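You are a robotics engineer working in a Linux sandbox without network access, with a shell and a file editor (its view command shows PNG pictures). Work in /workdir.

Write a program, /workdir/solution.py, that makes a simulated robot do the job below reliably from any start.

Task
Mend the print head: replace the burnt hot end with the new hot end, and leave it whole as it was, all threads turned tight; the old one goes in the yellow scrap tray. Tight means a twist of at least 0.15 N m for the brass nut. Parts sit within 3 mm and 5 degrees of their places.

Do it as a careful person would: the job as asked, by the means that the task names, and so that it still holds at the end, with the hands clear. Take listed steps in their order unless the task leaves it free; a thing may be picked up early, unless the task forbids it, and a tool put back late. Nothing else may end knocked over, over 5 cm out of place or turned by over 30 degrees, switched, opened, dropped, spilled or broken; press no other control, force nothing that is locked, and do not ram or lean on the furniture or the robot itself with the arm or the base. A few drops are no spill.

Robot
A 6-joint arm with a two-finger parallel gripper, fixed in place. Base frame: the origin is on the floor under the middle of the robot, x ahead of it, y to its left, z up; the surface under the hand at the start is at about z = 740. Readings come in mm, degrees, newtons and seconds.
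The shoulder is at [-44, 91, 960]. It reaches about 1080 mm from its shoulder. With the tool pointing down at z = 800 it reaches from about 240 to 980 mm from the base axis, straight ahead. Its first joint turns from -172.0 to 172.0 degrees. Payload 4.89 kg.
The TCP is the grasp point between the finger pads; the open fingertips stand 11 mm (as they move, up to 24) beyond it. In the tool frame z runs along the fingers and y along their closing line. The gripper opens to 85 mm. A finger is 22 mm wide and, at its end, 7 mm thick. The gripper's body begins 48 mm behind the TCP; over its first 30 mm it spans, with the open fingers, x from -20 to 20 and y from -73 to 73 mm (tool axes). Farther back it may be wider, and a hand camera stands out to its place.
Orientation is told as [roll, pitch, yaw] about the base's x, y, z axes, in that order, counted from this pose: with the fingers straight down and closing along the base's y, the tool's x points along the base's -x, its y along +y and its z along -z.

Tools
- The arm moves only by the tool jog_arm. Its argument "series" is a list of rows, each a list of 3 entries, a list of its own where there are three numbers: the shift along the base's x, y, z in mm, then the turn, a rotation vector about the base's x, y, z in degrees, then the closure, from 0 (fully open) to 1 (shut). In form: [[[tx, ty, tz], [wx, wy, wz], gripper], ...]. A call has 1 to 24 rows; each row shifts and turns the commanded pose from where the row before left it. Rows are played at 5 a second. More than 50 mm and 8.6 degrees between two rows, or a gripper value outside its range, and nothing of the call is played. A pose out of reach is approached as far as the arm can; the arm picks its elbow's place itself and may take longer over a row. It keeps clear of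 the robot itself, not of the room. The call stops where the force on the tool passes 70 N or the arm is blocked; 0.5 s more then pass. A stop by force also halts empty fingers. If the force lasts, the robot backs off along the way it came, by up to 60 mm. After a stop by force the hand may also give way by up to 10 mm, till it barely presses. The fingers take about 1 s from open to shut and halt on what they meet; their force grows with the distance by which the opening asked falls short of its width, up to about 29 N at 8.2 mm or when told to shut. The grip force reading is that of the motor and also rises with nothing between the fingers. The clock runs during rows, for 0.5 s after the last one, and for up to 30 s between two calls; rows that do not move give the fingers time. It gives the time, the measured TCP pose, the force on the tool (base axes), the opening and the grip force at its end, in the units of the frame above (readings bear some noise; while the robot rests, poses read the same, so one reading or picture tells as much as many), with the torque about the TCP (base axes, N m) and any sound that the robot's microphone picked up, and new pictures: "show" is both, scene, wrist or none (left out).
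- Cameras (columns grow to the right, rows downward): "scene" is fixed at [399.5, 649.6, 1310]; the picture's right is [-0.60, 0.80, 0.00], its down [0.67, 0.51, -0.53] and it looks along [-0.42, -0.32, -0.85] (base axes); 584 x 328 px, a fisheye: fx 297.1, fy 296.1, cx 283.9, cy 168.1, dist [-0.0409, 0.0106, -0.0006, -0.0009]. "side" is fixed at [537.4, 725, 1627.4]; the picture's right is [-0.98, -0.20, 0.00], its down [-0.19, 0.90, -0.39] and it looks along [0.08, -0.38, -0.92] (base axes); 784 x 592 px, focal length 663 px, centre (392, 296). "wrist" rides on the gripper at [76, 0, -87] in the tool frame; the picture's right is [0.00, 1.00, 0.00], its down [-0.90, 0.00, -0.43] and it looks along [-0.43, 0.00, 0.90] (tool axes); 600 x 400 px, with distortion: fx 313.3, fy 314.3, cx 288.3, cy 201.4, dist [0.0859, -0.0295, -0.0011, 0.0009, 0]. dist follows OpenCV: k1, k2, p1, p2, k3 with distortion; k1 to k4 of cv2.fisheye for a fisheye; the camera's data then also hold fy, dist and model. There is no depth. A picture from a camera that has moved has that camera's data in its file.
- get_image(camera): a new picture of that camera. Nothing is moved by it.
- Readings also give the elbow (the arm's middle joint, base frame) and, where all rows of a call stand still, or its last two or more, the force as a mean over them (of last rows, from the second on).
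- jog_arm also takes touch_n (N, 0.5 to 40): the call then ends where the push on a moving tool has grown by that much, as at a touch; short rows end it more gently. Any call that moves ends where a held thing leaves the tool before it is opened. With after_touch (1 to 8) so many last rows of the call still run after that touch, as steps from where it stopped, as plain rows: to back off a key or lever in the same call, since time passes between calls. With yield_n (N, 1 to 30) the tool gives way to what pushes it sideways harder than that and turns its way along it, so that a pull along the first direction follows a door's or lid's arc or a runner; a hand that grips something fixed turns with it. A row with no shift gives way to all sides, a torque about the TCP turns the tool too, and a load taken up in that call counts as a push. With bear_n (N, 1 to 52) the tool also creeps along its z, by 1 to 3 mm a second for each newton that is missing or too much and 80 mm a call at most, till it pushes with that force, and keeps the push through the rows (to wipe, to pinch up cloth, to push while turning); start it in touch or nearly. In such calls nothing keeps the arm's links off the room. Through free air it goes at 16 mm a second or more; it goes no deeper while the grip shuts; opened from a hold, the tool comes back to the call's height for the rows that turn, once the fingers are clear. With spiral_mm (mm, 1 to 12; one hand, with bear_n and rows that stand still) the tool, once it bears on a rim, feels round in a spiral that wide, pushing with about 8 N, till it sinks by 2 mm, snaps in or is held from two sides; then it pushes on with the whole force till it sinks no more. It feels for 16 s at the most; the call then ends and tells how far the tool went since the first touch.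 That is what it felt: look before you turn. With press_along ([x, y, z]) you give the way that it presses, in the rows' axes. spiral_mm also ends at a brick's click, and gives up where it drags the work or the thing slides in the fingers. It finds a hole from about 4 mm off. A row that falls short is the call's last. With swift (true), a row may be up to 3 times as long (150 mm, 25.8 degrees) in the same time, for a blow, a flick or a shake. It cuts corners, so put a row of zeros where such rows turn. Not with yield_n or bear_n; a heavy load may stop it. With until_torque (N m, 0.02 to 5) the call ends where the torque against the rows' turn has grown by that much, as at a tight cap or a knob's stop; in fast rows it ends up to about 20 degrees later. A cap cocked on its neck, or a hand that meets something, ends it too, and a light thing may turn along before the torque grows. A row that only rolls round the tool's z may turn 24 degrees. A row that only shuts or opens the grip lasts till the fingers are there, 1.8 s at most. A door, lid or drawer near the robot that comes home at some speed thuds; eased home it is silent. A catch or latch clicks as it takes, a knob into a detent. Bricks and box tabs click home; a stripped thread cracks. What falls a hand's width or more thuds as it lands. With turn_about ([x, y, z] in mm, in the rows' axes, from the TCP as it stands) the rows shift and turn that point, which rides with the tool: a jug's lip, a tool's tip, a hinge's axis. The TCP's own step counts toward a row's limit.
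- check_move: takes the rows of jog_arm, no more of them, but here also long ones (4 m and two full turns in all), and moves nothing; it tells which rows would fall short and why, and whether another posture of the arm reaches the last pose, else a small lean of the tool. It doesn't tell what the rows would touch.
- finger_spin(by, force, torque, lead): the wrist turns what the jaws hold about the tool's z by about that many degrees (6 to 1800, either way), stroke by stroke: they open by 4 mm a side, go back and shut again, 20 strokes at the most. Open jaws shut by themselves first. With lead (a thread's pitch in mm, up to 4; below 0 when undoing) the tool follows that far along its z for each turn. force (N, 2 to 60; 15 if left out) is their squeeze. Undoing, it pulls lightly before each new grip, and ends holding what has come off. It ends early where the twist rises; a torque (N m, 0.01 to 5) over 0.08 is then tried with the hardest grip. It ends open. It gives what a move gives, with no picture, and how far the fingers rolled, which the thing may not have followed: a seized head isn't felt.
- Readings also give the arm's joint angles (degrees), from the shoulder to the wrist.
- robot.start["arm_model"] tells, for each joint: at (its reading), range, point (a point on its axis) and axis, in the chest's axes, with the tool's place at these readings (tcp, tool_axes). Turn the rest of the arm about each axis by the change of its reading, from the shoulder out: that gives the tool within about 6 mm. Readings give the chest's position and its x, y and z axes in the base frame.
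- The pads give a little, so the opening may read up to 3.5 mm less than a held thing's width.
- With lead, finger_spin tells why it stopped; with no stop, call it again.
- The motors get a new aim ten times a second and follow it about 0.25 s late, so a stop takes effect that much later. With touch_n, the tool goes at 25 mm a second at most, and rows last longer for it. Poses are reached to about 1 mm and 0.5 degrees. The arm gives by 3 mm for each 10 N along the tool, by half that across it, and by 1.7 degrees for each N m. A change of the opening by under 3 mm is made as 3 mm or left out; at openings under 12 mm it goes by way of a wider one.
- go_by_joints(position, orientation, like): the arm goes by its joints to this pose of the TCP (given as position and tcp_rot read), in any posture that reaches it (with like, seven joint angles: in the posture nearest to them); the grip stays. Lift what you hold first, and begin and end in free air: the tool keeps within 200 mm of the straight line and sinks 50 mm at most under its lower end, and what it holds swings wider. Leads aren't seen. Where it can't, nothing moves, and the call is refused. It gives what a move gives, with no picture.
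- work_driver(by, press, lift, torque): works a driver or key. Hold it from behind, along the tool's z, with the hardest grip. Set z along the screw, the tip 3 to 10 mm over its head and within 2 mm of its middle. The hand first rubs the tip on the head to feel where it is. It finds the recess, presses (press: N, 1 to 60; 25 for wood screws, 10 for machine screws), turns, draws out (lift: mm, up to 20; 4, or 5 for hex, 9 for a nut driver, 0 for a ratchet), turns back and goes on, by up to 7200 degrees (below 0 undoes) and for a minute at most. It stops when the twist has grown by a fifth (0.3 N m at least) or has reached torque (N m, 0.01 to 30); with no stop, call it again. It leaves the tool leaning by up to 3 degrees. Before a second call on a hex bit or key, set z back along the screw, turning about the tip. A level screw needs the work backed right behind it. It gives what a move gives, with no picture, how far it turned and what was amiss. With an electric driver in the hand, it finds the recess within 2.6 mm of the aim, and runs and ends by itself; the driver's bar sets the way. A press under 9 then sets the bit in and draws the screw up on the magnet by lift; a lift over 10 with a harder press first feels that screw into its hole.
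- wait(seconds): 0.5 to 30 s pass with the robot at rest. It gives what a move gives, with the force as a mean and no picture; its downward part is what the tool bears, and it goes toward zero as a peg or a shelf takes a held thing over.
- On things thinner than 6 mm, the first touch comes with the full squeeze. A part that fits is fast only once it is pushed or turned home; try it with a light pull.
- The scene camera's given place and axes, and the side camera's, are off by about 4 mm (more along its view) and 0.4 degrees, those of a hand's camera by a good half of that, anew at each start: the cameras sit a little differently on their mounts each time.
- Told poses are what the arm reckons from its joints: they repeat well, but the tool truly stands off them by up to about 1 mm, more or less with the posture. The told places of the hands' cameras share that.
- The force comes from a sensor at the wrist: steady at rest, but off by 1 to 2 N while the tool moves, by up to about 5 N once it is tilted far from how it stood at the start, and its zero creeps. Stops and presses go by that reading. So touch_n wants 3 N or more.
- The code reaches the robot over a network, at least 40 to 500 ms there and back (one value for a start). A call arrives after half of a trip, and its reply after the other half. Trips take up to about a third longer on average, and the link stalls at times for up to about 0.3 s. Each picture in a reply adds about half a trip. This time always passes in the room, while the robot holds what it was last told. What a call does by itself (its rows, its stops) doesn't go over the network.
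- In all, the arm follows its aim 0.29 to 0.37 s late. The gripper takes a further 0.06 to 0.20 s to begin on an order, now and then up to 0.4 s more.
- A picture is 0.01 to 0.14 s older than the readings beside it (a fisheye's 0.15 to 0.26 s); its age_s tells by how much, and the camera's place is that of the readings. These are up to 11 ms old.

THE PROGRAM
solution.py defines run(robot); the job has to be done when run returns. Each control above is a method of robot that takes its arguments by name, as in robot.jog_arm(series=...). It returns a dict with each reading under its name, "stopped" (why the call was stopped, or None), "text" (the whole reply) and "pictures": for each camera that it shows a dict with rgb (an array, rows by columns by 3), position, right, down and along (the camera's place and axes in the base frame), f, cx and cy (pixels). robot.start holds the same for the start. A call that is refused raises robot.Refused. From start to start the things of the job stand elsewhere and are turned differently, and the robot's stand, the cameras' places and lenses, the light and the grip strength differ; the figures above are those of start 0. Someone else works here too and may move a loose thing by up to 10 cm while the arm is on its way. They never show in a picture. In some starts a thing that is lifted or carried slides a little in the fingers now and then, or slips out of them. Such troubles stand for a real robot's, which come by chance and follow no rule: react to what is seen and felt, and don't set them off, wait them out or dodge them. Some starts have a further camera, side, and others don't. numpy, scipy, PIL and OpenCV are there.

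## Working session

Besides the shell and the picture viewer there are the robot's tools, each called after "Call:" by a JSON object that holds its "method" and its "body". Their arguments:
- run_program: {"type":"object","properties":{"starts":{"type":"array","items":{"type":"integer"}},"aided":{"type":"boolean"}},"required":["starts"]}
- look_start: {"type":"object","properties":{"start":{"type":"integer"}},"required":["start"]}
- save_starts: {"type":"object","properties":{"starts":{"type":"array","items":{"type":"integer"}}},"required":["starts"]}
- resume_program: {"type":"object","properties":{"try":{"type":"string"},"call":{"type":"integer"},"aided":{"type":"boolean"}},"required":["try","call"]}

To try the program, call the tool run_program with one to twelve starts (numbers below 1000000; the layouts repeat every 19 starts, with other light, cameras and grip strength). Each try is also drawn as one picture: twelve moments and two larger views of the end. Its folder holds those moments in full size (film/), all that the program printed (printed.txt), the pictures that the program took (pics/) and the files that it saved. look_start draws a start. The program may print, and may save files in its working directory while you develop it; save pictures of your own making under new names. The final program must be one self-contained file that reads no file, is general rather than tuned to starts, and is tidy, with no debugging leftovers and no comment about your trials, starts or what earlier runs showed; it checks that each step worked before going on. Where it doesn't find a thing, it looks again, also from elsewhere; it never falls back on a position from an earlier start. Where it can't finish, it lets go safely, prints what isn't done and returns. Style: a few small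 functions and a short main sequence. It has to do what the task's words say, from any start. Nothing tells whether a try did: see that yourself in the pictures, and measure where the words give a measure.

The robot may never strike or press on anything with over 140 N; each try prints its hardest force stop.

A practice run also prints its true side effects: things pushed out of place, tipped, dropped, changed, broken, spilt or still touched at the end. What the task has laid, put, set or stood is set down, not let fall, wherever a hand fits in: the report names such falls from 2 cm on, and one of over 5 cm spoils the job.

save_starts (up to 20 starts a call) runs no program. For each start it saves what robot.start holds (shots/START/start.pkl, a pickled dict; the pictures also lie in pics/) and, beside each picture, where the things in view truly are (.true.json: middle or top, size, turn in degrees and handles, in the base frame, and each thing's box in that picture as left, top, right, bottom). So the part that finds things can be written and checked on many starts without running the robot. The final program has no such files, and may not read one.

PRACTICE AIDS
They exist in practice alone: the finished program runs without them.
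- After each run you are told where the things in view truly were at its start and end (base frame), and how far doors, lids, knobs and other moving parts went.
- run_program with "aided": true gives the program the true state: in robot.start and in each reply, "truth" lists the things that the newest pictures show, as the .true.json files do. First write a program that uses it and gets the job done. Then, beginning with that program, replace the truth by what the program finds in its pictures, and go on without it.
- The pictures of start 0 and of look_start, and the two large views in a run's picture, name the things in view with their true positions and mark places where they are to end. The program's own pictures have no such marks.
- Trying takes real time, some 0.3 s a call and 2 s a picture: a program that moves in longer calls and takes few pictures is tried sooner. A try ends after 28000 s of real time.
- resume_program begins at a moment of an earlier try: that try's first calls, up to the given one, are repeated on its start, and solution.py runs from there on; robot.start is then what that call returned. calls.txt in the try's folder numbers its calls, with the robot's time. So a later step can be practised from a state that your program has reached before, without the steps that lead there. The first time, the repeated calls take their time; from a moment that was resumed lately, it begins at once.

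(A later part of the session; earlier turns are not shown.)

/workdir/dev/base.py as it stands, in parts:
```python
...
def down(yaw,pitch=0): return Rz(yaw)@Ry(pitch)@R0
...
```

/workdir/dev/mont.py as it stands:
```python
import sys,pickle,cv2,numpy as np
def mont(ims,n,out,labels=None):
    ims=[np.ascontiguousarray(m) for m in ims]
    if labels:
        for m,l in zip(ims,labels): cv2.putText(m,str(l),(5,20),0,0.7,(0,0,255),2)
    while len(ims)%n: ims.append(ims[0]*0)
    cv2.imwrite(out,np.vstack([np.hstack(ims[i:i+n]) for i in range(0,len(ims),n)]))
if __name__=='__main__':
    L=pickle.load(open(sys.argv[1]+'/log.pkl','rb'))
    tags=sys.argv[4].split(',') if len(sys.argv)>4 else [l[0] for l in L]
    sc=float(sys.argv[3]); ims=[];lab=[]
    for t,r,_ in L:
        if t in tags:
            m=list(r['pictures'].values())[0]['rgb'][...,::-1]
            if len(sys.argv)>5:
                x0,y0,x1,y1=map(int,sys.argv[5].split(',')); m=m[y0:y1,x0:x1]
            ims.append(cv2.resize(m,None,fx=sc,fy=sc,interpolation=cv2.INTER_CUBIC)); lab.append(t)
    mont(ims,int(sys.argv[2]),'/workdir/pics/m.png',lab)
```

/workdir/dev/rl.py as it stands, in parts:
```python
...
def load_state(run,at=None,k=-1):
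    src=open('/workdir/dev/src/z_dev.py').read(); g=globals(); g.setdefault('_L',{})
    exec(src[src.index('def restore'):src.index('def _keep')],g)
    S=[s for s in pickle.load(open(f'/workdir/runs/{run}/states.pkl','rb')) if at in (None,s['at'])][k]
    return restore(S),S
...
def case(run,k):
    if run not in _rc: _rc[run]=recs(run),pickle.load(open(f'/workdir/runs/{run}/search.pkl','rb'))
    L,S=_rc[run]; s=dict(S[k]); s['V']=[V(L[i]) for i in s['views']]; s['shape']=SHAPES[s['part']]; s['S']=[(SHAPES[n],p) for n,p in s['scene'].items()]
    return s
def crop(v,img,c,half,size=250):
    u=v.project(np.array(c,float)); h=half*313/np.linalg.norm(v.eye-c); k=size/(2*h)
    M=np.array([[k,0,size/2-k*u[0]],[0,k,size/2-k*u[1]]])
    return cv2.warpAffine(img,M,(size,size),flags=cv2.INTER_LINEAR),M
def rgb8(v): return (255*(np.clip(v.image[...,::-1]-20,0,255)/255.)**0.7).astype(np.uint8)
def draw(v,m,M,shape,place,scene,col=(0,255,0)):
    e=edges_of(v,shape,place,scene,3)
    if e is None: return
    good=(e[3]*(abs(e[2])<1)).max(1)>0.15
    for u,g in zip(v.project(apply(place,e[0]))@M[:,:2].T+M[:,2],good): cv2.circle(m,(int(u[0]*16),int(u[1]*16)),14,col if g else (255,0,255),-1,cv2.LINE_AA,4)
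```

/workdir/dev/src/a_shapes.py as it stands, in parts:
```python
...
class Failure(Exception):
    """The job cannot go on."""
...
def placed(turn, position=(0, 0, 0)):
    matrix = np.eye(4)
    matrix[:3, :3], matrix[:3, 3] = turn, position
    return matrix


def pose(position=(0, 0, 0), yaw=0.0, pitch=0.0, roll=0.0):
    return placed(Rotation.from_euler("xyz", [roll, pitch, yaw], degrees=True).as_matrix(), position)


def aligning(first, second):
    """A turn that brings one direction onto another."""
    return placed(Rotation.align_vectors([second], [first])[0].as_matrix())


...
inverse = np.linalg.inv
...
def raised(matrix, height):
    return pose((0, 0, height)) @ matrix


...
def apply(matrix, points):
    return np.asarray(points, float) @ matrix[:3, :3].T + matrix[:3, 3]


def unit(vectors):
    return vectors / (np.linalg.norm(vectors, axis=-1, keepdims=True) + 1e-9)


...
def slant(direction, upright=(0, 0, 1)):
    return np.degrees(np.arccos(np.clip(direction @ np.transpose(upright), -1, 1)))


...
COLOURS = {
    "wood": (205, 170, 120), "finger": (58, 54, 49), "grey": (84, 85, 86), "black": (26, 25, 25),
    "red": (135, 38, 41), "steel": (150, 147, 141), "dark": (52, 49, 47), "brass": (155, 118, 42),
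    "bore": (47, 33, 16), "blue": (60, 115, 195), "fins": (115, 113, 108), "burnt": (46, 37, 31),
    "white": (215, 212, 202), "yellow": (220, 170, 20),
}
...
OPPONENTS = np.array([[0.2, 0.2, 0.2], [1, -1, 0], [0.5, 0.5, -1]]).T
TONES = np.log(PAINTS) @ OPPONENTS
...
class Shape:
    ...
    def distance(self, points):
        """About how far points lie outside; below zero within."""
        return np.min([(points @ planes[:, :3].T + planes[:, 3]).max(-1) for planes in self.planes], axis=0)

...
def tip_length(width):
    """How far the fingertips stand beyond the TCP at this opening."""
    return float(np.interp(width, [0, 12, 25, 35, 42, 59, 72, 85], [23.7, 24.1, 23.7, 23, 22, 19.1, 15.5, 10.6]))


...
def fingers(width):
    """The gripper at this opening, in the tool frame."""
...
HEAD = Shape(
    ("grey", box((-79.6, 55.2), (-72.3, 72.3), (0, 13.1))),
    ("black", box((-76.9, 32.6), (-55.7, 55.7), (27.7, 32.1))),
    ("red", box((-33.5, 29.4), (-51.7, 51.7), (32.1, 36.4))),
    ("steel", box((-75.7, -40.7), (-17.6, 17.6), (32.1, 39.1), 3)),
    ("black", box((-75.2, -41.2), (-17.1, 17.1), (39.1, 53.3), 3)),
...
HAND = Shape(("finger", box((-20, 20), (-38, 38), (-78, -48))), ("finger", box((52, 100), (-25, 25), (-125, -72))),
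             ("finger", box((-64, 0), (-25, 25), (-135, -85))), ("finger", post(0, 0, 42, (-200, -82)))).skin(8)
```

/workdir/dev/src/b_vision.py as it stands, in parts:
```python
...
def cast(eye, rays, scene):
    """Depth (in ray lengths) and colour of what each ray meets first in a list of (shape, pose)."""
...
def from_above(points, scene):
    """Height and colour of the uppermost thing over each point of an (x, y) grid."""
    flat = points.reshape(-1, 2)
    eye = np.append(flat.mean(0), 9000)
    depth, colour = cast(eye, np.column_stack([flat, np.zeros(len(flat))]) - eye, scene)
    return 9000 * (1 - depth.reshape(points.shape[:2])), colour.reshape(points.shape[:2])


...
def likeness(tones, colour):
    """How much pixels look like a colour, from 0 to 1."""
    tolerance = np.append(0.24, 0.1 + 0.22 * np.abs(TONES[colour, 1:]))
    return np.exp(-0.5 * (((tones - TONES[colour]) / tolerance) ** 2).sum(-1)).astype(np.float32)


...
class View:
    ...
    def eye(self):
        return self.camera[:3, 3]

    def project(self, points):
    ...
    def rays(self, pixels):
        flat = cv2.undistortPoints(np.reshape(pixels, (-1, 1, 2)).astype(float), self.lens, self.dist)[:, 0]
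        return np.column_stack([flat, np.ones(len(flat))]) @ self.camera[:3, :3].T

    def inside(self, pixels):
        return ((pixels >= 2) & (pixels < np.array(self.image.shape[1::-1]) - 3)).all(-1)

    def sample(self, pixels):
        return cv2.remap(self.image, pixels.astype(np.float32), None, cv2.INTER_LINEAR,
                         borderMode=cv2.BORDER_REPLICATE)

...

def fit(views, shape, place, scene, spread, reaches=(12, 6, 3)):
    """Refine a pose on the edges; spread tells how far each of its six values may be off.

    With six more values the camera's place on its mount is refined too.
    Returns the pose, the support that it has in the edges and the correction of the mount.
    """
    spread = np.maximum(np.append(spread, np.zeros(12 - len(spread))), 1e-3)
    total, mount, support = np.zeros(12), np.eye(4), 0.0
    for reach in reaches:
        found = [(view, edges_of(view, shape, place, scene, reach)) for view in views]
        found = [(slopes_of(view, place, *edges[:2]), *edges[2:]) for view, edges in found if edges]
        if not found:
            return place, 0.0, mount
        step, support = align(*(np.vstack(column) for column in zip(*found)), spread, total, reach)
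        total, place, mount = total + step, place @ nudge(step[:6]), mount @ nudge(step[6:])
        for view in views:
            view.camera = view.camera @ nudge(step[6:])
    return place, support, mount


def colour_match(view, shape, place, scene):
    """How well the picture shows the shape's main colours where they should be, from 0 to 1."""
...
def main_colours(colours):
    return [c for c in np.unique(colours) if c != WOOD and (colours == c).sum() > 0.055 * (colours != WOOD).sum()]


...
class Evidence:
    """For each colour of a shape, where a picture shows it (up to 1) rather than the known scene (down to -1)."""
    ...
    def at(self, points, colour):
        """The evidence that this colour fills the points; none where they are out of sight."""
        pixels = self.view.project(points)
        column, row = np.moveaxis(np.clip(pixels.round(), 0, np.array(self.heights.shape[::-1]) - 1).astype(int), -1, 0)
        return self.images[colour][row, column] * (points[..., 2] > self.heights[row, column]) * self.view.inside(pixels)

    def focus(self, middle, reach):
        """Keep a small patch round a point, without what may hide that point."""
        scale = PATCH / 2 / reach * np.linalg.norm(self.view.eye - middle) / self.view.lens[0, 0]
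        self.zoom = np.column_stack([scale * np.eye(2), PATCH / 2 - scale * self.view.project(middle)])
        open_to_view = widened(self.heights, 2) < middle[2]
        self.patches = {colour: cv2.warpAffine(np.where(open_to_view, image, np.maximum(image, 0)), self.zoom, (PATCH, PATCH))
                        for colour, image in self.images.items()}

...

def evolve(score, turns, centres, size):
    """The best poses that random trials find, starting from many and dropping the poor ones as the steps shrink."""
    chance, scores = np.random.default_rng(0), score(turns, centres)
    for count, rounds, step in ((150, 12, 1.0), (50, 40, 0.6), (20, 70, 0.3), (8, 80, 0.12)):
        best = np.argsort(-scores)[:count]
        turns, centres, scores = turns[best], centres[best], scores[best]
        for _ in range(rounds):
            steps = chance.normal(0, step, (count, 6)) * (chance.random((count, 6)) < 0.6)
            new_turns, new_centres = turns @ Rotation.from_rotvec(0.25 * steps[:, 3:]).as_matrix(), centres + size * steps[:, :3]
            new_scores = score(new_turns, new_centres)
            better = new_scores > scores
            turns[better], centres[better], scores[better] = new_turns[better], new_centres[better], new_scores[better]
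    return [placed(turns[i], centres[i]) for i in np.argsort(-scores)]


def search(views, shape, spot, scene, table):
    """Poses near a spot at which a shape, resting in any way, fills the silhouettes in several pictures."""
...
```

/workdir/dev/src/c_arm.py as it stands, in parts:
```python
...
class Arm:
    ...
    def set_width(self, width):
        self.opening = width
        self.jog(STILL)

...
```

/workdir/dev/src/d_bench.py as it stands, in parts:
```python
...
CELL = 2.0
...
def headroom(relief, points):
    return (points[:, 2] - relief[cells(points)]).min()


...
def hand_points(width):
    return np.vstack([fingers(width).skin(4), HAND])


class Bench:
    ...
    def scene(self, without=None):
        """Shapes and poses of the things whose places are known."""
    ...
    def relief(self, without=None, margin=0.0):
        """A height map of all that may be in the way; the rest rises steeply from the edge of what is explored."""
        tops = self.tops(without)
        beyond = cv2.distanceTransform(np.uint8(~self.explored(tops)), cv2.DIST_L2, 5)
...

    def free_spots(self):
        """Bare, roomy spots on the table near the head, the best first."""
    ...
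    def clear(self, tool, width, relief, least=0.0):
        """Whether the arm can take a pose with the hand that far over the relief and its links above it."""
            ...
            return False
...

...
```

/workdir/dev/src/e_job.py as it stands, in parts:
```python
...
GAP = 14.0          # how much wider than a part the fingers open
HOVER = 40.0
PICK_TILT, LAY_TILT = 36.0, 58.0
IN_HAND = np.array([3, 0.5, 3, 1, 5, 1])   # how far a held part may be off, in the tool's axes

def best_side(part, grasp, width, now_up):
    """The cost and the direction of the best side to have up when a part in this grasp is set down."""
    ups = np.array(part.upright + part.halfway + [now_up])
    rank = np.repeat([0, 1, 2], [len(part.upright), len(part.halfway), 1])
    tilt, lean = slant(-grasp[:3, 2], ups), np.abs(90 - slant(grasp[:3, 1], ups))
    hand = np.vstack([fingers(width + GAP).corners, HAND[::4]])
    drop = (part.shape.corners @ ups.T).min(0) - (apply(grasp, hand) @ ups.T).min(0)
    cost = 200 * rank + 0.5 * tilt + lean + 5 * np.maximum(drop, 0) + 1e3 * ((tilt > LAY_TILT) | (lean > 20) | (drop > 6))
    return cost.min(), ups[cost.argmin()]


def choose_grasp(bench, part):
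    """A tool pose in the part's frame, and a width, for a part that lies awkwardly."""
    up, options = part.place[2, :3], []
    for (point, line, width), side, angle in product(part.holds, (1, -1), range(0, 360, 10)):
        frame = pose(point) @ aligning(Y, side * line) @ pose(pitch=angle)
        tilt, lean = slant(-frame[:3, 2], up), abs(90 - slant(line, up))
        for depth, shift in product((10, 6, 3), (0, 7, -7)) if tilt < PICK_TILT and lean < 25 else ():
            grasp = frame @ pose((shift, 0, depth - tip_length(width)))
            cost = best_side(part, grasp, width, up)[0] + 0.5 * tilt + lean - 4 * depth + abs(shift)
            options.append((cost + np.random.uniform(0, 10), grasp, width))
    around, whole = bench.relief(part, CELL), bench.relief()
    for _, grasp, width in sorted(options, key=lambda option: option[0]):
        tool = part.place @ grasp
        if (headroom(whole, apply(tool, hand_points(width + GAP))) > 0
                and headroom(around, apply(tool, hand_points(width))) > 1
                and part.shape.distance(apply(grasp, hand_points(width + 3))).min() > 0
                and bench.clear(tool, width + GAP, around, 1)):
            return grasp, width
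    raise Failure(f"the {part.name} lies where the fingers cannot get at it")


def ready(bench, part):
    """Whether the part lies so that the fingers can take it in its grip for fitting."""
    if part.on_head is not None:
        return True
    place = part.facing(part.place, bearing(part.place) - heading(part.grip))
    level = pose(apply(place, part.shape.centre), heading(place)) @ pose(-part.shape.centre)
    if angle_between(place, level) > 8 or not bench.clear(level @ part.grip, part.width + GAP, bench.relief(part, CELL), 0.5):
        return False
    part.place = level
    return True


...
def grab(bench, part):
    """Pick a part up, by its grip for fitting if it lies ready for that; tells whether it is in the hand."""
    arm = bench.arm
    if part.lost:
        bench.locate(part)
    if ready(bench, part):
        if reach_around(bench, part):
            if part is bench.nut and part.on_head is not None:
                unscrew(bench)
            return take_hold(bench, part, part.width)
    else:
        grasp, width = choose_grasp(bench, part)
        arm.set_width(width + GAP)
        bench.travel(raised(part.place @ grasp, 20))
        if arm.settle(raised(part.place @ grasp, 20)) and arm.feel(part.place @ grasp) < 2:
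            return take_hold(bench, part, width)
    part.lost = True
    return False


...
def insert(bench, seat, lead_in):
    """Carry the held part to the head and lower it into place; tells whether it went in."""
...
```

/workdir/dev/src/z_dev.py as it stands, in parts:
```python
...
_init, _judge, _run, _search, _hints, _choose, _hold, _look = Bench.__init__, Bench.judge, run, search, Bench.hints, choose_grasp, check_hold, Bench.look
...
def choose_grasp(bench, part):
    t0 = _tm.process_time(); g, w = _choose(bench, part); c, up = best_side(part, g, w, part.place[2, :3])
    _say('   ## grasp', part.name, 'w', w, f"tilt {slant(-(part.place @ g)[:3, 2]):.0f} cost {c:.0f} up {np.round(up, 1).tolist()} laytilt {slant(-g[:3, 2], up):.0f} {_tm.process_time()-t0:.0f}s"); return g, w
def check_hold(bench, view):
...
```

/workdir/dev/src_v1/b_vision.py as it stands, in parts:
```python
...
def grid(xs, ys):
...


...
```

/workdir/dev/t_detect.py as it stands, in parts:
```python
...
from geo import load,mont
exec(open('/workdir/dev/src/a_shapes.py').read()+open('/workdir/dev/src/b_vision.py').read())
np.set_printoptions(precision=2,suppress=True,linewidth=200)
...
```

View /workdir/pics/m.png

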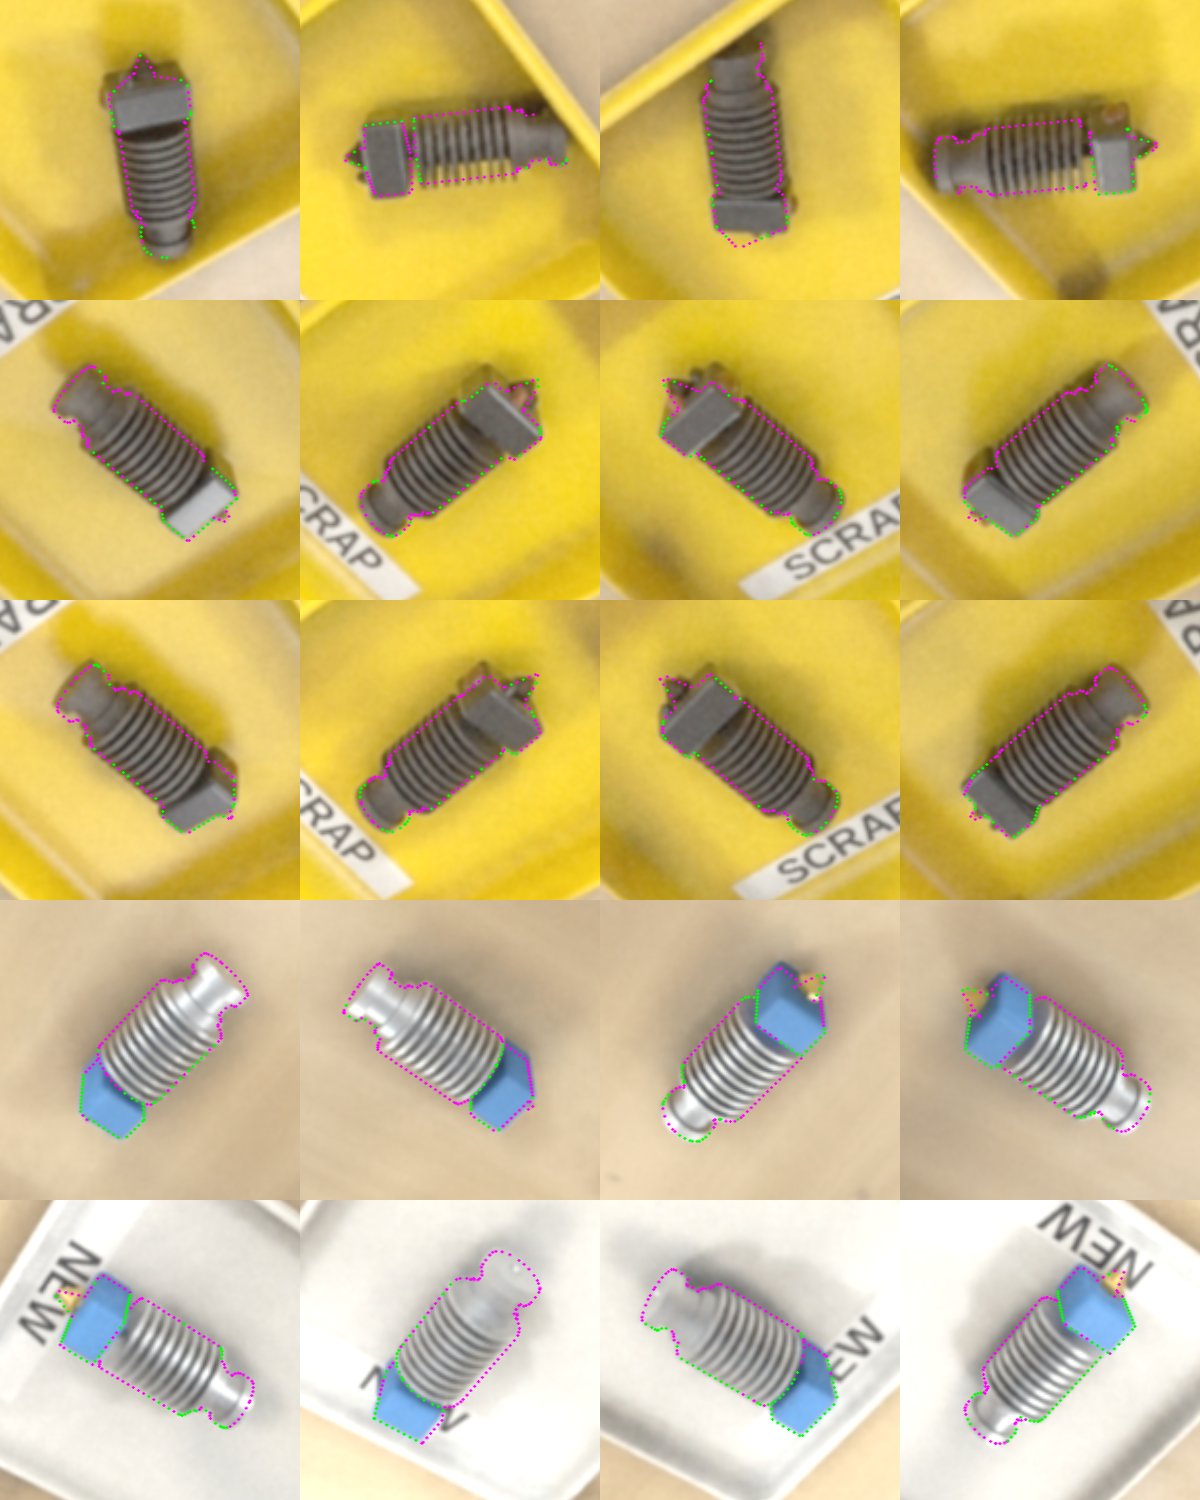

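```bash
cd /workdir/dev; cat > /tmp/a.py <<'E'
import sys; sys.path.insert(0,'/workdir/dev')
from rl import *
cv2.setNumThreads(1)
ims=[]
for run,k in [('018_start3',0),('018_start1',0)]:
    s=case(run,k); t=s['truth']; c=np.array(t['centre'],float)
    out=list(search(s['V'],s['shape'],s['spot'],s['S'],s['table']))
    for v in s['V']:
        m,M=crop(v,rgb8(v),c,36,300); draw(v,m,M,s['shape'],out[-1][0],s['S']); ims.append(m)
    for v in s['V']:
        e=Evidence(v,s['shape'],s['S'],s['table']).images[s['shape'].colours[0]]
        m,M=crop(v,np.uint8(127+127*e),c,36,300); ims.append(np.dstack([m]*3))
mont(ims,4,'/workdir/pics/m.png')
E
OMP_NUM_THREADS=1 python3 /tmp/a.py
```

```text
(no output)
```

View /workdir/pics/m.png

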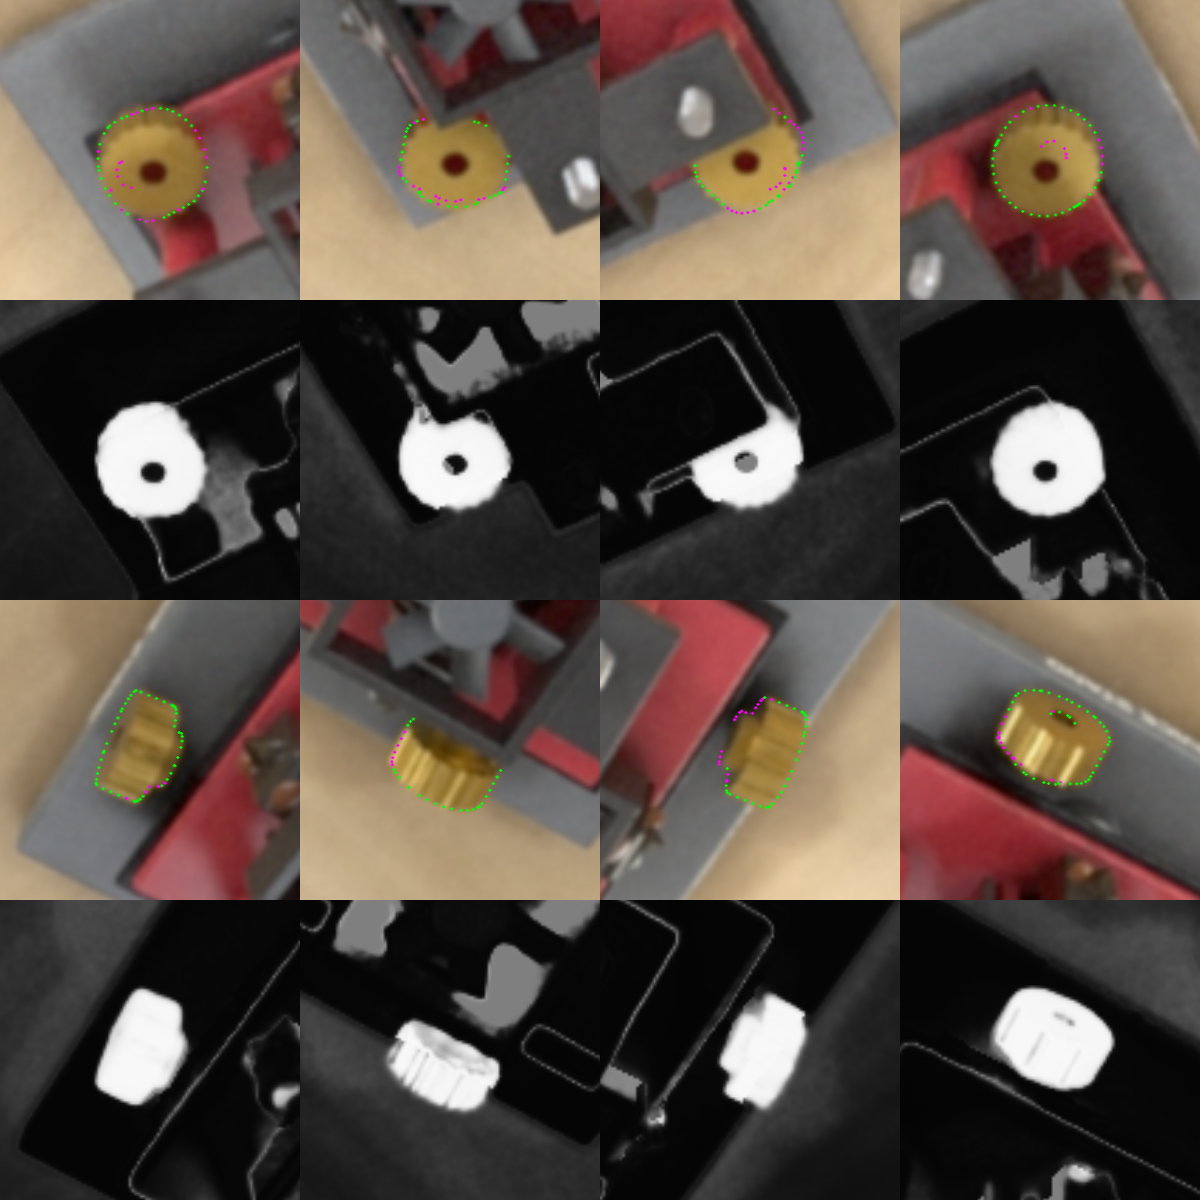

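```bash
cd /workdir/dev; python3 - <<'E'
import re
p='src/b_vision.py'; s=open(p).read()
i=s.index('def evolve')
s=s[:i]+'''def evolve(score, turns, centres, strides):
    """The best pose that random trials find, starting from many and dropping the poor ones as the steps shrink."""
    chance, scores = np.random.default_rng(0), score(turns, centres)
    for count, rounds, step in ((120, 12, 1.0), (40, 40, 0.6), (16, 70, 0.3), (6, 80, 0.12)):
        best = np.argsort(-scores)[:count]
        turns, centres, scores = turns[best], centres[best], scores[best]
        for _ in range(rounds):
            steps = chance.normal(0, step, (count, 6)) * (chance.random((count, 6)) < 0.6) * strides
            new_turns, new_centres = Rotation.from_rotvec(steps[:, 3:], degrees=True).as_matrix() @ turns, centres + steps[:, :3]
            new_scores = score(new_turns, new_centres)
            better = new_scores > scores
            turns[better], centres[better], scores[better] = new_turns[better], new_centres[better], new_scores[better]
    return placed(turns[scores.argmax()], centres[scores.argmax()])


def search(views, shape, spot, scene, table):
    """Poses near a spot, flat and then askew, at which a shape fills the silhouettes in several pictures."""
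    voxel, reach, chance = 2 + shape.radius / 30, shape.radius + 25, np.random.default_rng(0)
    corner = np.append(spot[:2, 3] - reach, table - 2 * voxel)
    points = grid(*[np.arange(low, high, voxel) for low, high in zip(corner, spot[:3, 3] + reach)]).swapaxes(0, 1)
    room = np.min([points[..., 2] - table] + [other.distance(apply(inverse(place), points)) for other, place in scene], axis=0)
    clues = [Evidence(view, shape, scene, table) for view in views]
    volume = np.mean([clue.at(points, shape.colours[0]) for clue in clues], axis=0)
    odds = np.maximum(gaussian_filter(np.where(room > 0, volume, -0.5), 1.5).ravel(), 1e-3) ** 6
    middles = chance.choice(points.reshape(-1, 3), 1200, p=odds / odds.sum())
    middle = np.median(middles, 0)
    for clue in clues:
        clue.focus(middle, 1.5 * shape.radius + 10)
    pivot = shape.corners[:shape.spans[0]].mean(0)
    corners, skin = shape.corners - pivot, shape.skin(shape.radius / 5) - pivot

    def score(turns, centres):
        backs = turns.swapaxes(1, 2)
        index = (skin @ backs + centres[:, None] - corner) / voxel
        hover = np.abs(map_coordinates(room, index.T, order=1, mode="nearest").min(0))
        covered = sum(clue.covered(shape, corners @ backs + centres[:, None]) for clue in clues)
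        return covered - np.abs(covered) * 0.02 * np.clip(hover - 0.7, 0, 10)

    for tilt in (0, 1):
        angles = chance.uniform(0, 4, (len(middles), 3))
        angles[:, :2] = angles[:, :2] if tilt else angles[:, :2].round()
        turns = Rotation.from_euler("xyz", 90 * angles, degrees=True).as_matrix()
        strides = np.array([1.5 + shape.radius / 15] * 3 + [14 * tilt, 14 * tilt, 14])
        guess = evolve(score, turns, (middles + middle) / 2, strides) @ pose(-pivot)
        place, support, _ = fit(views, shape, guess, scene, spread_in(guess, [1.5, 1.5, 1, 3 * tilt, 3 * tilt, 3]), (4, 3))
        yield place, support * np.mean([colour_match(view, shape, place, scene) for view in views])
'''
s=s.replace('''def fit(views''','''def spread_in(place, spread):
    """How far a pose may be off along and about its own axes, given that for the axes in which it is told."""
    return (np.reshape(spread, (2, 3)) @ np.abs(place[:3, :3])).ravel()


def fit(views''')
open(p,'w').write(s)
E
time OMP_NUM_THREADS=1 python3 t_search.py 017_6:0,2 018_1:0 018_2:0,1,3,4,10,11,12,17 018_3:0,1,3,7,9,10,15 018_2:2,5 018_3:8
```

```text
017_6:0 new h 7s true t0| d2.1 z0.2 t0 y-4 q0.24| d1.5 z-1.8 t7 y-3 q0.26|
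017_6:2 new h 6s true t0| d0.8 z-0.2 t0 y0 q0.25| d0.8 z-0.2 t0 y0 q0.25|
018_1:0 brass 4s true t90| d1.7 z-0.4 t90 y0 q0.40| d1.6 z-0.4 t90 y0 q0.40|
018_2:0 brass 4s true t0| d1.3 z-0.4 t0 y0 q0.61| d1.3 z-0.3 t1 y0 q0.61|
018_2:1 fan s 3s true t0| d0.9 z0.1 t0 y-1 q0.42| d0.7 z0.1 t1 y-1 q0.42|
018_2:3 burnt 4s true t78| d1.1 z0.5 t0 y0 q0.14| d1.0 z0.7 t1 y0 q0.14|
018_2:4 burnt 4s true t79| d1.3 z0.8 t0 y-0 q0.17| d1.3 z0.7 t3 y-2 q0.17|
018_2:10 new h 5s true t0| d0.9 z-0.2 t0 y-1 q0.36| d0.2 z-1.9 t6 y-3 q0.30|
018_2:11 fan s 3s true t68| d1.6 z-1.9 t90 y45 q0.12| d1.3 z0.2 t68 y0 q0.48|
018_2:12 fan s 3s true t0| d0.4 z0.2 t0 y-0 q0.43| d0.4 z0.2 t0 y-0 q0.43|
018_2:17 fan s 3s true t0| d1.2 z0.2 t0 y-0 q0.42| d1.2 z0.2 t0 y-0 q0.42|
018_3:0 brass 4s true t0| d1.4 z0.2 t0 y0 q0.27| d1.5 z5.7 t139 y0 q0.34|
018_3:1 fan s 4s true t0| d0.4 z0.5 t0 y-0 q0.48| d1.4 z0.8 t5 y-0 q0.45|
018_3:3 fan s 3s true t0| d0.8 z0.5 t0 y-0 q0.48| d1.1 z0.7 t2 y-0 q0.47|
018_3:7 burnt 4s true t90| d1.2 z-2.5 t0 y-91 q0.19| d0.9 z-0.1 t42 y-90 q0.33|
018_3:9 burnt 4s true t88| d1.4 z1.7 t0 y-1 q0.17| d0.2 z1.1 t7 y1 q0.16|
018_3:10 fan s 3s true t0| d1.0 z0.3 t0 y-1 q0.45| d1.0 z0.3 t0 y-1 q0.46|
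018_3:15 fan s 4s true t0| d1.3 z0.5 t0 y-0 q0.44| d1.4 z0.5 t1 y-0 q0.45|
018_2:2 burnt 4s true t78| d330.5 z-4.0 t90 y101 q0.07| d335.2 z-1.9 t41 y106 q0.08|
018_2:5 new h 9s true t0| d129.9 z-1.2 t0 y-93 q0.00| d136.5 z13.1 t50 y114 q0.00|
018_3:8 burnt 4s true t88| d298.5 z-3.8 t90 y67 q0.05| d297.2 z0.6 t46 y67 q0.04|
real	0m48.931s
user	1m29.560s
sys	0m1.976s
```

```bash
cd /workdir/dev; sed -i 's/0.055 \* (colours/0.1 * (colours/' src/b_vision.py; cat > /tmp/a.py <<'E'
import sys; sys.path.insert(0,'/workdir/dev')
from rl import *
cv2.setNumThreads(1)
_,plan=from_above(grid(*[np.arange(-100,100.)]*2),[(HEAD,np.eye(4))]); print({list(COLOURS)[c]:round((plan==c).sum()/(plan!=0).sum(),2) for c in np.unique(plan)})
for run,k in [('017_start6',0),('017_start6',2),('018_start2',10),('018_start3',0),('018_start1',0),('018_start2',11),('018_start2',3),('018_start2',4),('018_start3',7),('018_start3',9),('018_start2',2),('018_start3',8),('018_start0',1)]:
    s=case(run,k); sh=s['shape']; txt=f"{run[:3]}_{run[9:]}:{k} {s['part'][:5]}"
    for pl,q in search(s['V'],sh,s['spot'],s['S'],s['table']):
        _,sup,_=fit(s['V'],sh,pl,s['S'],[0]*6,(3,)); txt+=f" | q{q:.2f} sup{sup:.2f}"
    T={}
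    for v in s['V']:
        corners = v.project(apply(pl, sh.corners)); pixels = grid(*np.linspace(corners.min(0), corners.max(0), 36).T).reshape(-1, 2); rays=v.rays(pixels)
        depth, colour = cast(v.eye, rays, [(sh, pl)]); seen = (depth < cast(v.eye, rays, [v.hand] + s['S'])[0]) & v.inside(pixels)
        tones = np.log(v.sample(pixels[None]))[0] @ OPPONENTS
        for c in main_colours(colour[seen]): T.setdefault(c,[]).append(tones[seen&(colour==c)])
    for c,t in T.items():
        t=np.vstack(t); txt+=f" {list(COLOURS)[c]} {likeness(t,c).mean():.2f} med{np.median(t,0)-TONES[c]} sd{t.std(0)}"
    print(txt)
E
OMP_NUM_THREADS=1 python3 /tmp/a.py
```

```text
{'wood': np.float64(1.04), 'grey': np.float64(0.38), 'black': np.float64(0.22), 'red': np.float64(0.33), 'steel': np.float64(0.07), 'dark': np.float64(0.0), 'white': np.float64(0.0)}
017_6:0 new h | q0.24 sup0.37 | q0.26 sup0.39 blue 0.67 med[-0.01  0.04  0.07] sd[0.13 0.17 0.23] fins 0.72 med[ 0.03 -0.01 -0.02] sd[0.18 0.04 0.07]
017_6:2 new h | q0.25 sup0.52 | q0.25 sup0.52 blue 0.63 med[-0.05  0.04  0.07] sd[0.16 0.15 0.21] fins 0.49 med[ 0.01 -0.02 -0.03] sd[0.21 0.07 0.13]
018_2:10 new h | q0.36 sup0.54 | q0.30 sup0.44 blue 0.66 med[0.06 0.03 0.04] sd[0.14 0.17 0.22] fins 0.74 med[ 0.03 -0.01 -0.02] sd[0.17 0.04 0.06]
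018_3:0 brass | q0.55 sup0.77 | q0.42 sup0.62 brass 0.68 med[-0.11  0.02 -0.09] sd[0.16 0.13 0.13]
018_1:0 brass | q0.40 sup0.67 | q0.40 sup0.68 brass 0.60 med[-0.15  0.02 -0.08] sd[0.17 0.05 0.18]
018_2:11 fan s | q0.12 sup0.24 | q0.48 sup0.80 dark 0.60 med[0.07 0.01 0.01] sd[0.13 0.06 0.12]
018_2:3 burnt | q0.14 sup0.36 | q0.14 sup0.35 burnt 0.40 med[ 0.08 -0.03  0.03] sd[0.17 0.07 0.31]
018_2:4 burnt | q0.17 sup0.42 | q0.17 sup0.41 burnt 0.42 med[ 0.06 -0.03  0.03] sd[0.17 0.07 0.3 ]
018_3:7 burnt | q0.19 sup0.31 | q0.33 sup0.52 burnt 0.63 med[ 0.09 -0.05 -0.02] sd[0.14 0.06 0.09]
018_3:9 burnt | q0.17 sup0.41 | q0.16 sup0.37 burnt 0.42 med[ 0.06 -0.02  0.03] sd[0.19 0.08 0.31]
018_2:2 burnt | q0.07 sup0.19 | q0.08 sup0.21 burnt 0.36 med[ 0.14 -0.1  -0.13] sd[0.16 0.06 0.13]
018_3:8 burnt | q0.05 sup0.15 | q0.04 sup0.12 burnt 0.36 med[ 0.13 -0.11 -0.14] sd[0.18 0.06 0.13]
018_0:1 burnt | q0.20 sup0.41 | q0.18 sup0.38 burnt 0.47 med[ 0.07 -0.03  0.02] sd[0.19 0.07 0.24]
```

```bash
cd /workdir/dev; cat > /tmp/a.py <<'E'
import sys; sys.path.insert(0,'/workdir/dev')
from rl import *
from collections import Counter
for run,k in (('018_start1',0),('018_start0',1)):
    B,S=load_state(run,'choose_grasp',-1); part=[p for p in B.parts if p.name==S['part']][0]
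    s=case(run,k); part.place=list(search(s['V'],s['shape'],s['spot'],s['S'],s['table']))[0][0]
    ref=B.head if 'nut' in part.name else B.scrap
    print(part.name, inverse(ref.place)@part.place)
    up=part.place[2,:3]; C=Counter(); around, whole = B.relief(part, CELL), B.relief(); rows=[]
    for (point, line, width), side, angle in product(part.holds, (1, -1), range(0, 360, 10)):
        frame = pose(point) @ aligning(Y, side * line) @ pose(pitch=angle)
        tilt, lean = slant(-frame[:3, 2], up), abs(90 - slant(line, up))
        for depth, shift in product((10, 6, 3), (0, 7, -7)) if tilt < PICK_TILT and lean < 25 else ():
            grasp = frame @ pose((shift, 0, depth - tip_length(width))); tool=part.place@grasp
            a=headroom(whole, apply(tool, hand_points(width + GAP))); b=headroom(around, apply(tool, hand_points(width))); c=part.shape.distance(apply(grasp, hand_points(width + 3))).min(); d=headroom(around, apply(tool, hand_points(width+GAP)))
            C[(a>0,b>1,c>0,d>1)]+=1; rows.append((min(a,b-1,c,d-1),a,b,c,d,width,tilt,lean,depth,shift))
    print({tuple(map(int,k)):v for k,v in C.items()}); print(np.array(sorted(rows)[::-1][:6]))
E
OMP_NUM_THREADS=1 python3 /tmp/a.py
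```

```text
brass nut [[-0.   -0.13  0.99 37.64]
 [-0.    0.99  0.13 21.41]
 [-1.   -0.   -0.   25.59]
 [ 0.    0.    0.    1.  ]]
{(0, 0, 1, 0): 469, (1, 0, 1, 0): 34, (1, 1, 1, 0): 1}
[[-2.51  0.2  -1.03  1.63 -1.51 25.   17.96 15.    6.    7.  ]
 [-2.79  3.06  2.31  1.63 -1.79 25.   17.96 15.    3.   -7.  ]
 [-3.01  0.2   0.81  1.61 -2.01 25.   17.96 15.    6.   -7.  ]
 [-4.47  3.06 -3.47  1.61 -1.71 25.   17.96 15.    3.    7.  ]
 [-4.6  -3.6  -3.    1.6  -3.6  25.   17.96 15.   10.   -7.  ]
 [-5.02 -2.71 -4.02  1.63 -3.61 25.   33.23 15.    3.   -7.  ]]
burnt hot end [[  1.     0.     0.05 -28.41]
 [  0.05   0.    -1.    41.35]
 [ -0.     1.     0.    15.58]
 [  0.     0.     0.     1.  ]]
{(0, 0, 1, 0): 504}
[[-9.58 -7.39 -8.58  0.89 -7.39 22.   17.96 15.    3.    7.  ]
 [-9.58 -7.39 -8.58  1.38 -7.39 22.   17.96 15.    3.    7.  ]
 [-9.59 -6.75 -8.59  1.39 -6.75 22.   15.   15.    3.   -7.  ]
 [-9.59 -6.75 -8.59  1.39 -6.75 22.   15.   15.    3.    7.  ]
 [-9.59 -6.75 -8.59  1.39 -6.75 22.   15.   15.    3.    0.  ]
 [-9.59 -6.75 -8.59  1.39 -6.75 22.   15.   15.    3.    0.  ]]
```

```bash
cd /workdir/dev; python3 - <<'E'
p='src/e_job.py'; s=open(p).read()
a=s.index('def best_side'); b=s.index('def ready')
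s=s[:a]+'''def best_side(part, grasp, width, now_up):
    """The cost and the direction of the best side to have up when a part in this grasp is set down."""
    ups = np.array(part.upright + part.halfway + [now_up])
    rank = np.repeat([0, 1, 2], [len(part.upright), len(part.halfway), 1])
    tilt, lean = slant(-grasp[:3, 2], ups), np.abs(90 - slant(grasp[:3, 1], ups))
    hand = np.vstack([fingers(width + GAP).corners, HAND[::4]])
    drop = (part.shape.corners @ ups.T).min(0) - (apply(grasp, hand) @ ups.T).min(0)
    cost = 200 * rank + 0.5 * tilt + lean + 5 * np.maximum(drop, 0) + 1e3 * ((tilt > MOST_TILT) | (lean > 25) | (drop > 6))
    return cost.min(), ups[cost.argmin()]


def grasps(part):
    """The ways to pinch a part as it lies, the best first: the tool's pose in its frame, and its width there."""
    up, options = part.place[2, :3], []
    for (point, line, width), side, angle in product(part.holds, (1, -1), range(0, 360, 5)):
        frame = pose(point) @ aligning(Y, side * line) @ pose(pitch=angle)
        tilt, lean = slant(-frame[:3, 2], up), abs(90 - slant(line, up))
        for depth, shift in product((10, 6, 3), (0, 7, -7)) if tilt < MOST_TILT and lean < 25 else ():
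            grasp = frame @ pose((shift, 0, depth - tip_length(width)))
            cost = best_side(part, grasp, width, up)[0] + 0.6 * tilt + lean - 4 * depth + abs(shift)
            options.append((cost + np.random.uniform(0, 10), grasp, width))
    return [option[1:] for option in sorted(options, key=lambda option: option[0])]


def choose_grasp(bench, part):
    """The best grasp that has room, if need be with less to spare; with the part's width and the opening for it."""
    options, whole = grasps(part), bench.relief()
    for spare, margin in ((GAP, CELL), (8, CELL), (6, 0)):
        around = bench.relief(part, margin)
        for grasp, width in options:
            tool = part.place @ grasp
            if (headroom(whole, apply(tool, hand_points(width + spare))) > 0
                    and headroom(around, apply(tool, hand_points(width))) > margin / 2
                    and part.shape.distance(apply(grasp, hand_points(width + 3))).min() > 0
                    and bench.clear(tool, width + spare, around, margin / 2)):
                return grasp, width, width + spare
    raise Failure(f"the {part.name} lies where the fingers cannot get at it")


'''+s[b:]
s=s.replace('PICK_TILT, LAY_TILT = 36.0, 58.0','MOST_TILT = 58.0')
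s=s.replace('''        grasp, width = choose_grasp(bench, part)
        arm.set_width(width + GAP)''','''        grasp, width, opening = choose_grasp(bench, part)
        arm.set_width(opening)''')
open(p,'w').write(s)
p='src/z_dev.py'; s=open(p).read()
s=s.replace("g, w = _choose(bench, part); c, up","g, w, o = _choose(bench, part); c, up").replace("'w', w, f\"tilt","'w', w, o, f\"tilt").replace('s"); return g, w','s"); return g, w, o')
open(p,'w').write(s)
E
cat > /tmp/a.py <<'E'
import sys; sys.path.insert(0,'/workdir/dev')
from rl import *
B,S=load_state('018_start1','choose_grasp',-1)
B.nut.on_head=None
spot=next(B.free_spots()); print(spot[:3,3])
def rest(part,up,yaw=0):
    r=aligning(np.array(up,float),Z)@pose(-part.shape.centre); r=raised(r,-apply(r,part.shape.corners)[:,2].min()); return spot@pose(yaw=yaw)@r
for part,ups in ((B.nut,[-Z,X,unit(X+0.1*Y)]),(B.shroud,[-Z,X,unit(np.array([.927,0,.375])),unit(np.array([0,.55,.83]))]),(B.new,[Y,unit(np.array([0,.93,.37])),-X]),(B.old,[Y,-X])):
    old=part.place,part.on_head,part.lost
    for up in ups:
      for yaw in (10,100):
        part.on_head=None; part.lost=False; part.place=rest(part,up,yaw); txt=f"{part.name} up {np.round(up,1)} yaw {yaw}"; t0=time.time()
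        for i in range(3):
            if ready(B,part): break
            try: g,w,o=choose_grasp(B,part)
            except Failure as e: txt+=' FAIL'; break
            c,u=best_side(part,g,w,part.place[2,:3]); T=part.place@g
            txt+=f" | w{w} o{o:.0f} tilt{slant(-T[:3,2]):.0f}{'H' if T[2,0]>0 else 'L'} lay{slant(-g[:3,2],u):.0f} c{c:.0f}"
            part.place=rest(part,u,yaw)
        print(txt,f"{time.time()-t0:.0f}s")
    part.place,part.on_head,part.lost=old
E
OMP_NUM_THREADS=1 python3 /tmp/a.py
```

```text
[606.  626.  739.8]
brass nut up [-0. -0. -1.] yaw 10 | w25 o39 tilt55H lay35 c218 | w25 o39 tilt0L lay0 c200 | w14 o28 tilt0H lay0 c200 3s
brass nut up [-0. -0. -1.] yaw 100 | w25 o39 tilt55H lay35 c218 | w25 o39 tilt0L lay0 c200 | w14 o28 tilt0L lay0 c200 2s
brass nut up [1. 0. 0.] yaw 10 | w25 o39 tilt55H lay35 c18 0s
brass nut up [1. 0. 0.] yaw 100 | w25 o39 tilt50H lay40 c24 0s
brass nut up [1.  0.1 0. ] yaw 10 | w25 o39 tilt35L lay55 c40 1s
brass nut up [1.  0.1 0. ] yaw 100 | w25 o39 tilt35L lay55 c40 1s
fan shroud up [-0. -0. -1.] yaw 10 | w42 o56 tilt50H lay40 c220 | w42 o56 tilt55H lay35 c17 1s
fan shroud up [-0. -0. -1.] yaw 100 | w42 o56 tilt50H lay40 c220 | w42 o56 tilt35L lay55 c27 1s
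fan shroud up [1. 0. 0.] yaw 10 | w42 o56 tilt40L lay50 c25 0s
fan shroud up [1. 0. 0.] yaw 100 | w42 o56 tilt45H lay45 c23 0s
fan shroud up [0.9 0.  0.4] yaw 10 | w42 o56 tilt23L lay45 c23 0s
fan shroud up [0.9 0.  0.4] yaw 100 | w42 o56 tilt23H lay45 c23 0s
fan shroud up [0.  0.6 0.8] yaw 10 | w22 o36 tilt24H lay10 c5 0s
fan shroud up [0.  0.6 0.8] yaw 100 | w42 o56 tilt9H lay25 c12 0s
new hot end up [0. 1. 0.] yaw 10 | w60 o74 tilt45H lay45 c23 1s
new hot end up [0. 1. 0.] yaw 100 | w60 o74 tilt35L lay55 c28 1s
new hot end up [0.  0.9 0.4] yaw 10 | w60 o74 tilt48H lay20 c13 1s
new hot end up [0.  0.9 0.4] yaw 100 | w60 o74 tilt13L lay55 c27 1s
new hot end up [-1. -0. -0.] yaw 10 | w22 o36 tilt35L lay55 c28 1s
new hot end up [-1. -0. -0.] yaw 100 | w22 o36 tilt35L lay55 c28 1s
burnt hot end up [0. 1. 0.] yaw 10 | w22 o36 tilt0L lay0 c0 | w22 o36 tilt0L lay0 c0 | w22 o36 tilt0L lay0 c0 1s
burnt hot end up [0. 1. 0.] yaw 100 | w22 o36 tilt0L lay0 c0 | w22 o36 tilt0L lay0 c0 | w22 o36 tilt0L lay0 c0 1s
burnt hot end up [-1. -0. -0.] yaw 10 | w22 o36 tilt45L lay45 c23 1s
burnt hot end up [-1. -0. -0.] yaw 100 | w22 o36 tilt45H lay45 c23 | w22 o36 tilt0L lay0 c0 | w22 o36 tilt0L lay0 c0 2s
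```

```bash
cd /workdir/dev; cat > /tmp/a.py <<'E'
import sys; sys.path.insert(0,'/workdir/dev')
from rl import *
from multiprocessing import Pool
cv2.setNumThreads(1)
B,S=load_state('018_start1','choose_grasp',-1)
B.nut.on_head=None; B.nut.lost=False; B.scene()
def one(seed):
    rng=np.random.default_rng(seed); part=B.nut
    sk=part.shape.skin(2)
    while True:
        up=[Z,Z,-Z,X][rng.integers(4)]
        r=pose(yaw=rng.uniform(0,360))@aligning(np.array(up,float),Z)@pose(-part.shape.centre); r=raised(r,-apply(r,part.shape.corners)[:,2].min())
        z=[13.1,32.1,36.4,0][rng.integers(4)]; xy=rng.uniform(-90,90,2)
        P=B.head.place@pose((*xy,z+0.1))@r
        pts=apply(P,sk); d=np.min([sh.distance(apply(inverse(pl),pts)) for sh,pl in B.scene(part)],0)
        c=apply(B.head.place,(*xy,z-1)); under=min(sh.distance(apply(inverse(pl),c)) for sh,pl in B.scene(part))
        if d.min()>-0.2 and (under<0 or z==0) and np.sort(d[pts[:,2]>pts[:,2].min()+3])[0]<8 and not (z<20 and -77<xy[0]<32 and abs(xy[1])<55): break
    part.place=P; txt=f"z{z} ({xy[0]:.0f},{xy[1]:.0f}) up{np.round(up).astype(int).tolist()}"
    if ready(B,part): return txt+' ready'
    try: g,w,o=choose_grasp(B,part); return txt+f" w{w} o{o-w:.0f}"
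    except Failure: return txt+' FAIL'
R=Pool(2).map(one,range(60),1); print('; '.join(sorted(R)).replace(', ',','))
E
time OMP_NUM_THREADS=1 python3 /tmp/a.py
```

```text
z0 (-3,87) up[0,0,1] w25 o6; z0 (-31,-86) up[0,0,-1] FAIL; z0 (-88,-86) up[1,0,0] w14 o6; z0 (-90,-82) up[0,0,1] w25 o6; z0 (16,87) up[1,0,0] w25 o6; z0 (22,88) up[0,0,-1] w25 o14; z0 (37,-90) up[1,0,0] w14 o14; z0 (39,-86) up[0,0,1] w25 o14; z0 (63,87) up[0,0,-1] w25 o14; z0 (66,90) up[0,0,1] w25 o14; z0 (70,-67) up[0,0,-1] w25 o14; z0 (71,-20) up[1,0,0] w14 o6; z0 (71,-25) up[0,0,-1] w25 o14; z0 (71,-74) up[1,0,0] w25 o14; z0 (72,-4) up[0,0,-1] w25 o14; z0 (72,33) up[0,0,-1] w25 o14; z0 (72,83) up[0,0,1] w25 o14; z0 (73,46) up[0,0,1] w25 o14; z0 (74,30) up[0,0,1] w25 o14; z0 (9,85) up[1,0,0] w25 o6; z13.1 (-22,-58) up[0,0,-1] FAIL; z13.1 (-24,-65) up[0,0,1] FAIL; z13.1 (-36,-66) up[0,0,-1] w25 o6; z13.1 (-54,69) up[0,0,-1] w25 o6; z13.1 (-60,57) up[0,0,1] FAIL; z13.1 (-62,-66) up[0,0,-1] FAIL; z13.1 (-70,64) up[0,0,-1] FAIL; z13.1 (-77,-67) up[0,0,1] w25 o14; z13.1 (-78,-48) up[0,0,1] FAIL; z13.1 (10,-69) up[0,0,-1] w25 o14; z13.1 (25,55) up[0,0,-1] FAIL; z13.1 (26,56) up[0,0,1] FAIL; z13.1 (27,67) up[0,0,1] w25 o6; z13.1 (28,72) up[0,0,1] w25 o14; z13.1 (3,60) up[0,0,1] FAIL; z13.1 (31,57) up[0,0,1] w25 o6; z13.1 (32,68) up[1,0,0] w25 o6; z13.1 (42,-44) up[0,0,-1] FAIL; z13.1 (44,44) up[0,0,-1] w25 o6; z13.1 (47,-7) up[0,0,1] w25 o14; z13.1 (47,15) up[0,0,-1] w25 o14; z13.1 (47,51) up[0,0,1] w25 o14; z13.1 (48,-21) up[1,0,0] FAIL; z13.1 (48,4) up[0,0,1] w25 o14; z13.1 (5,55) up[0,0,1] FAIL; z13.1 (50,-59) up[0,0,-1] w25 o14; z13.1 (52,-47) up[0,0,1] w25 o14; z13.1 (52,21) up[0,0,-1] w25 o14; z13.1 (54,-59) up[0,0,-1] w25 o14; z13.1 (54,15) up[1,0,0] w14 o14; z13.1 (55,-71) up[1,0,0] w25 o14; z32.1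 (-74,28) up[1,0,0] FAIL; z36.4 (-19,-40) up[0,0,1] FAIL; z36.4 (-28,-29) up[1,0,0] FAIL; z36.4 (16,-33) up[0,0,-1] FAIL; z36.4 (19,-50) up[1,0,0] w25 o6; z36.4 (22,44) up[0,0,1] FAIL; z36.4 (25,-41) up[1,0,0] w25 o14; z36.4 (27,-30) up[1,0,0] FAIL; z36.4 (29,29) up[1,0,0] FAIL
real	1m13.879s
user	2m22.258s
sys	0m0.710s
```

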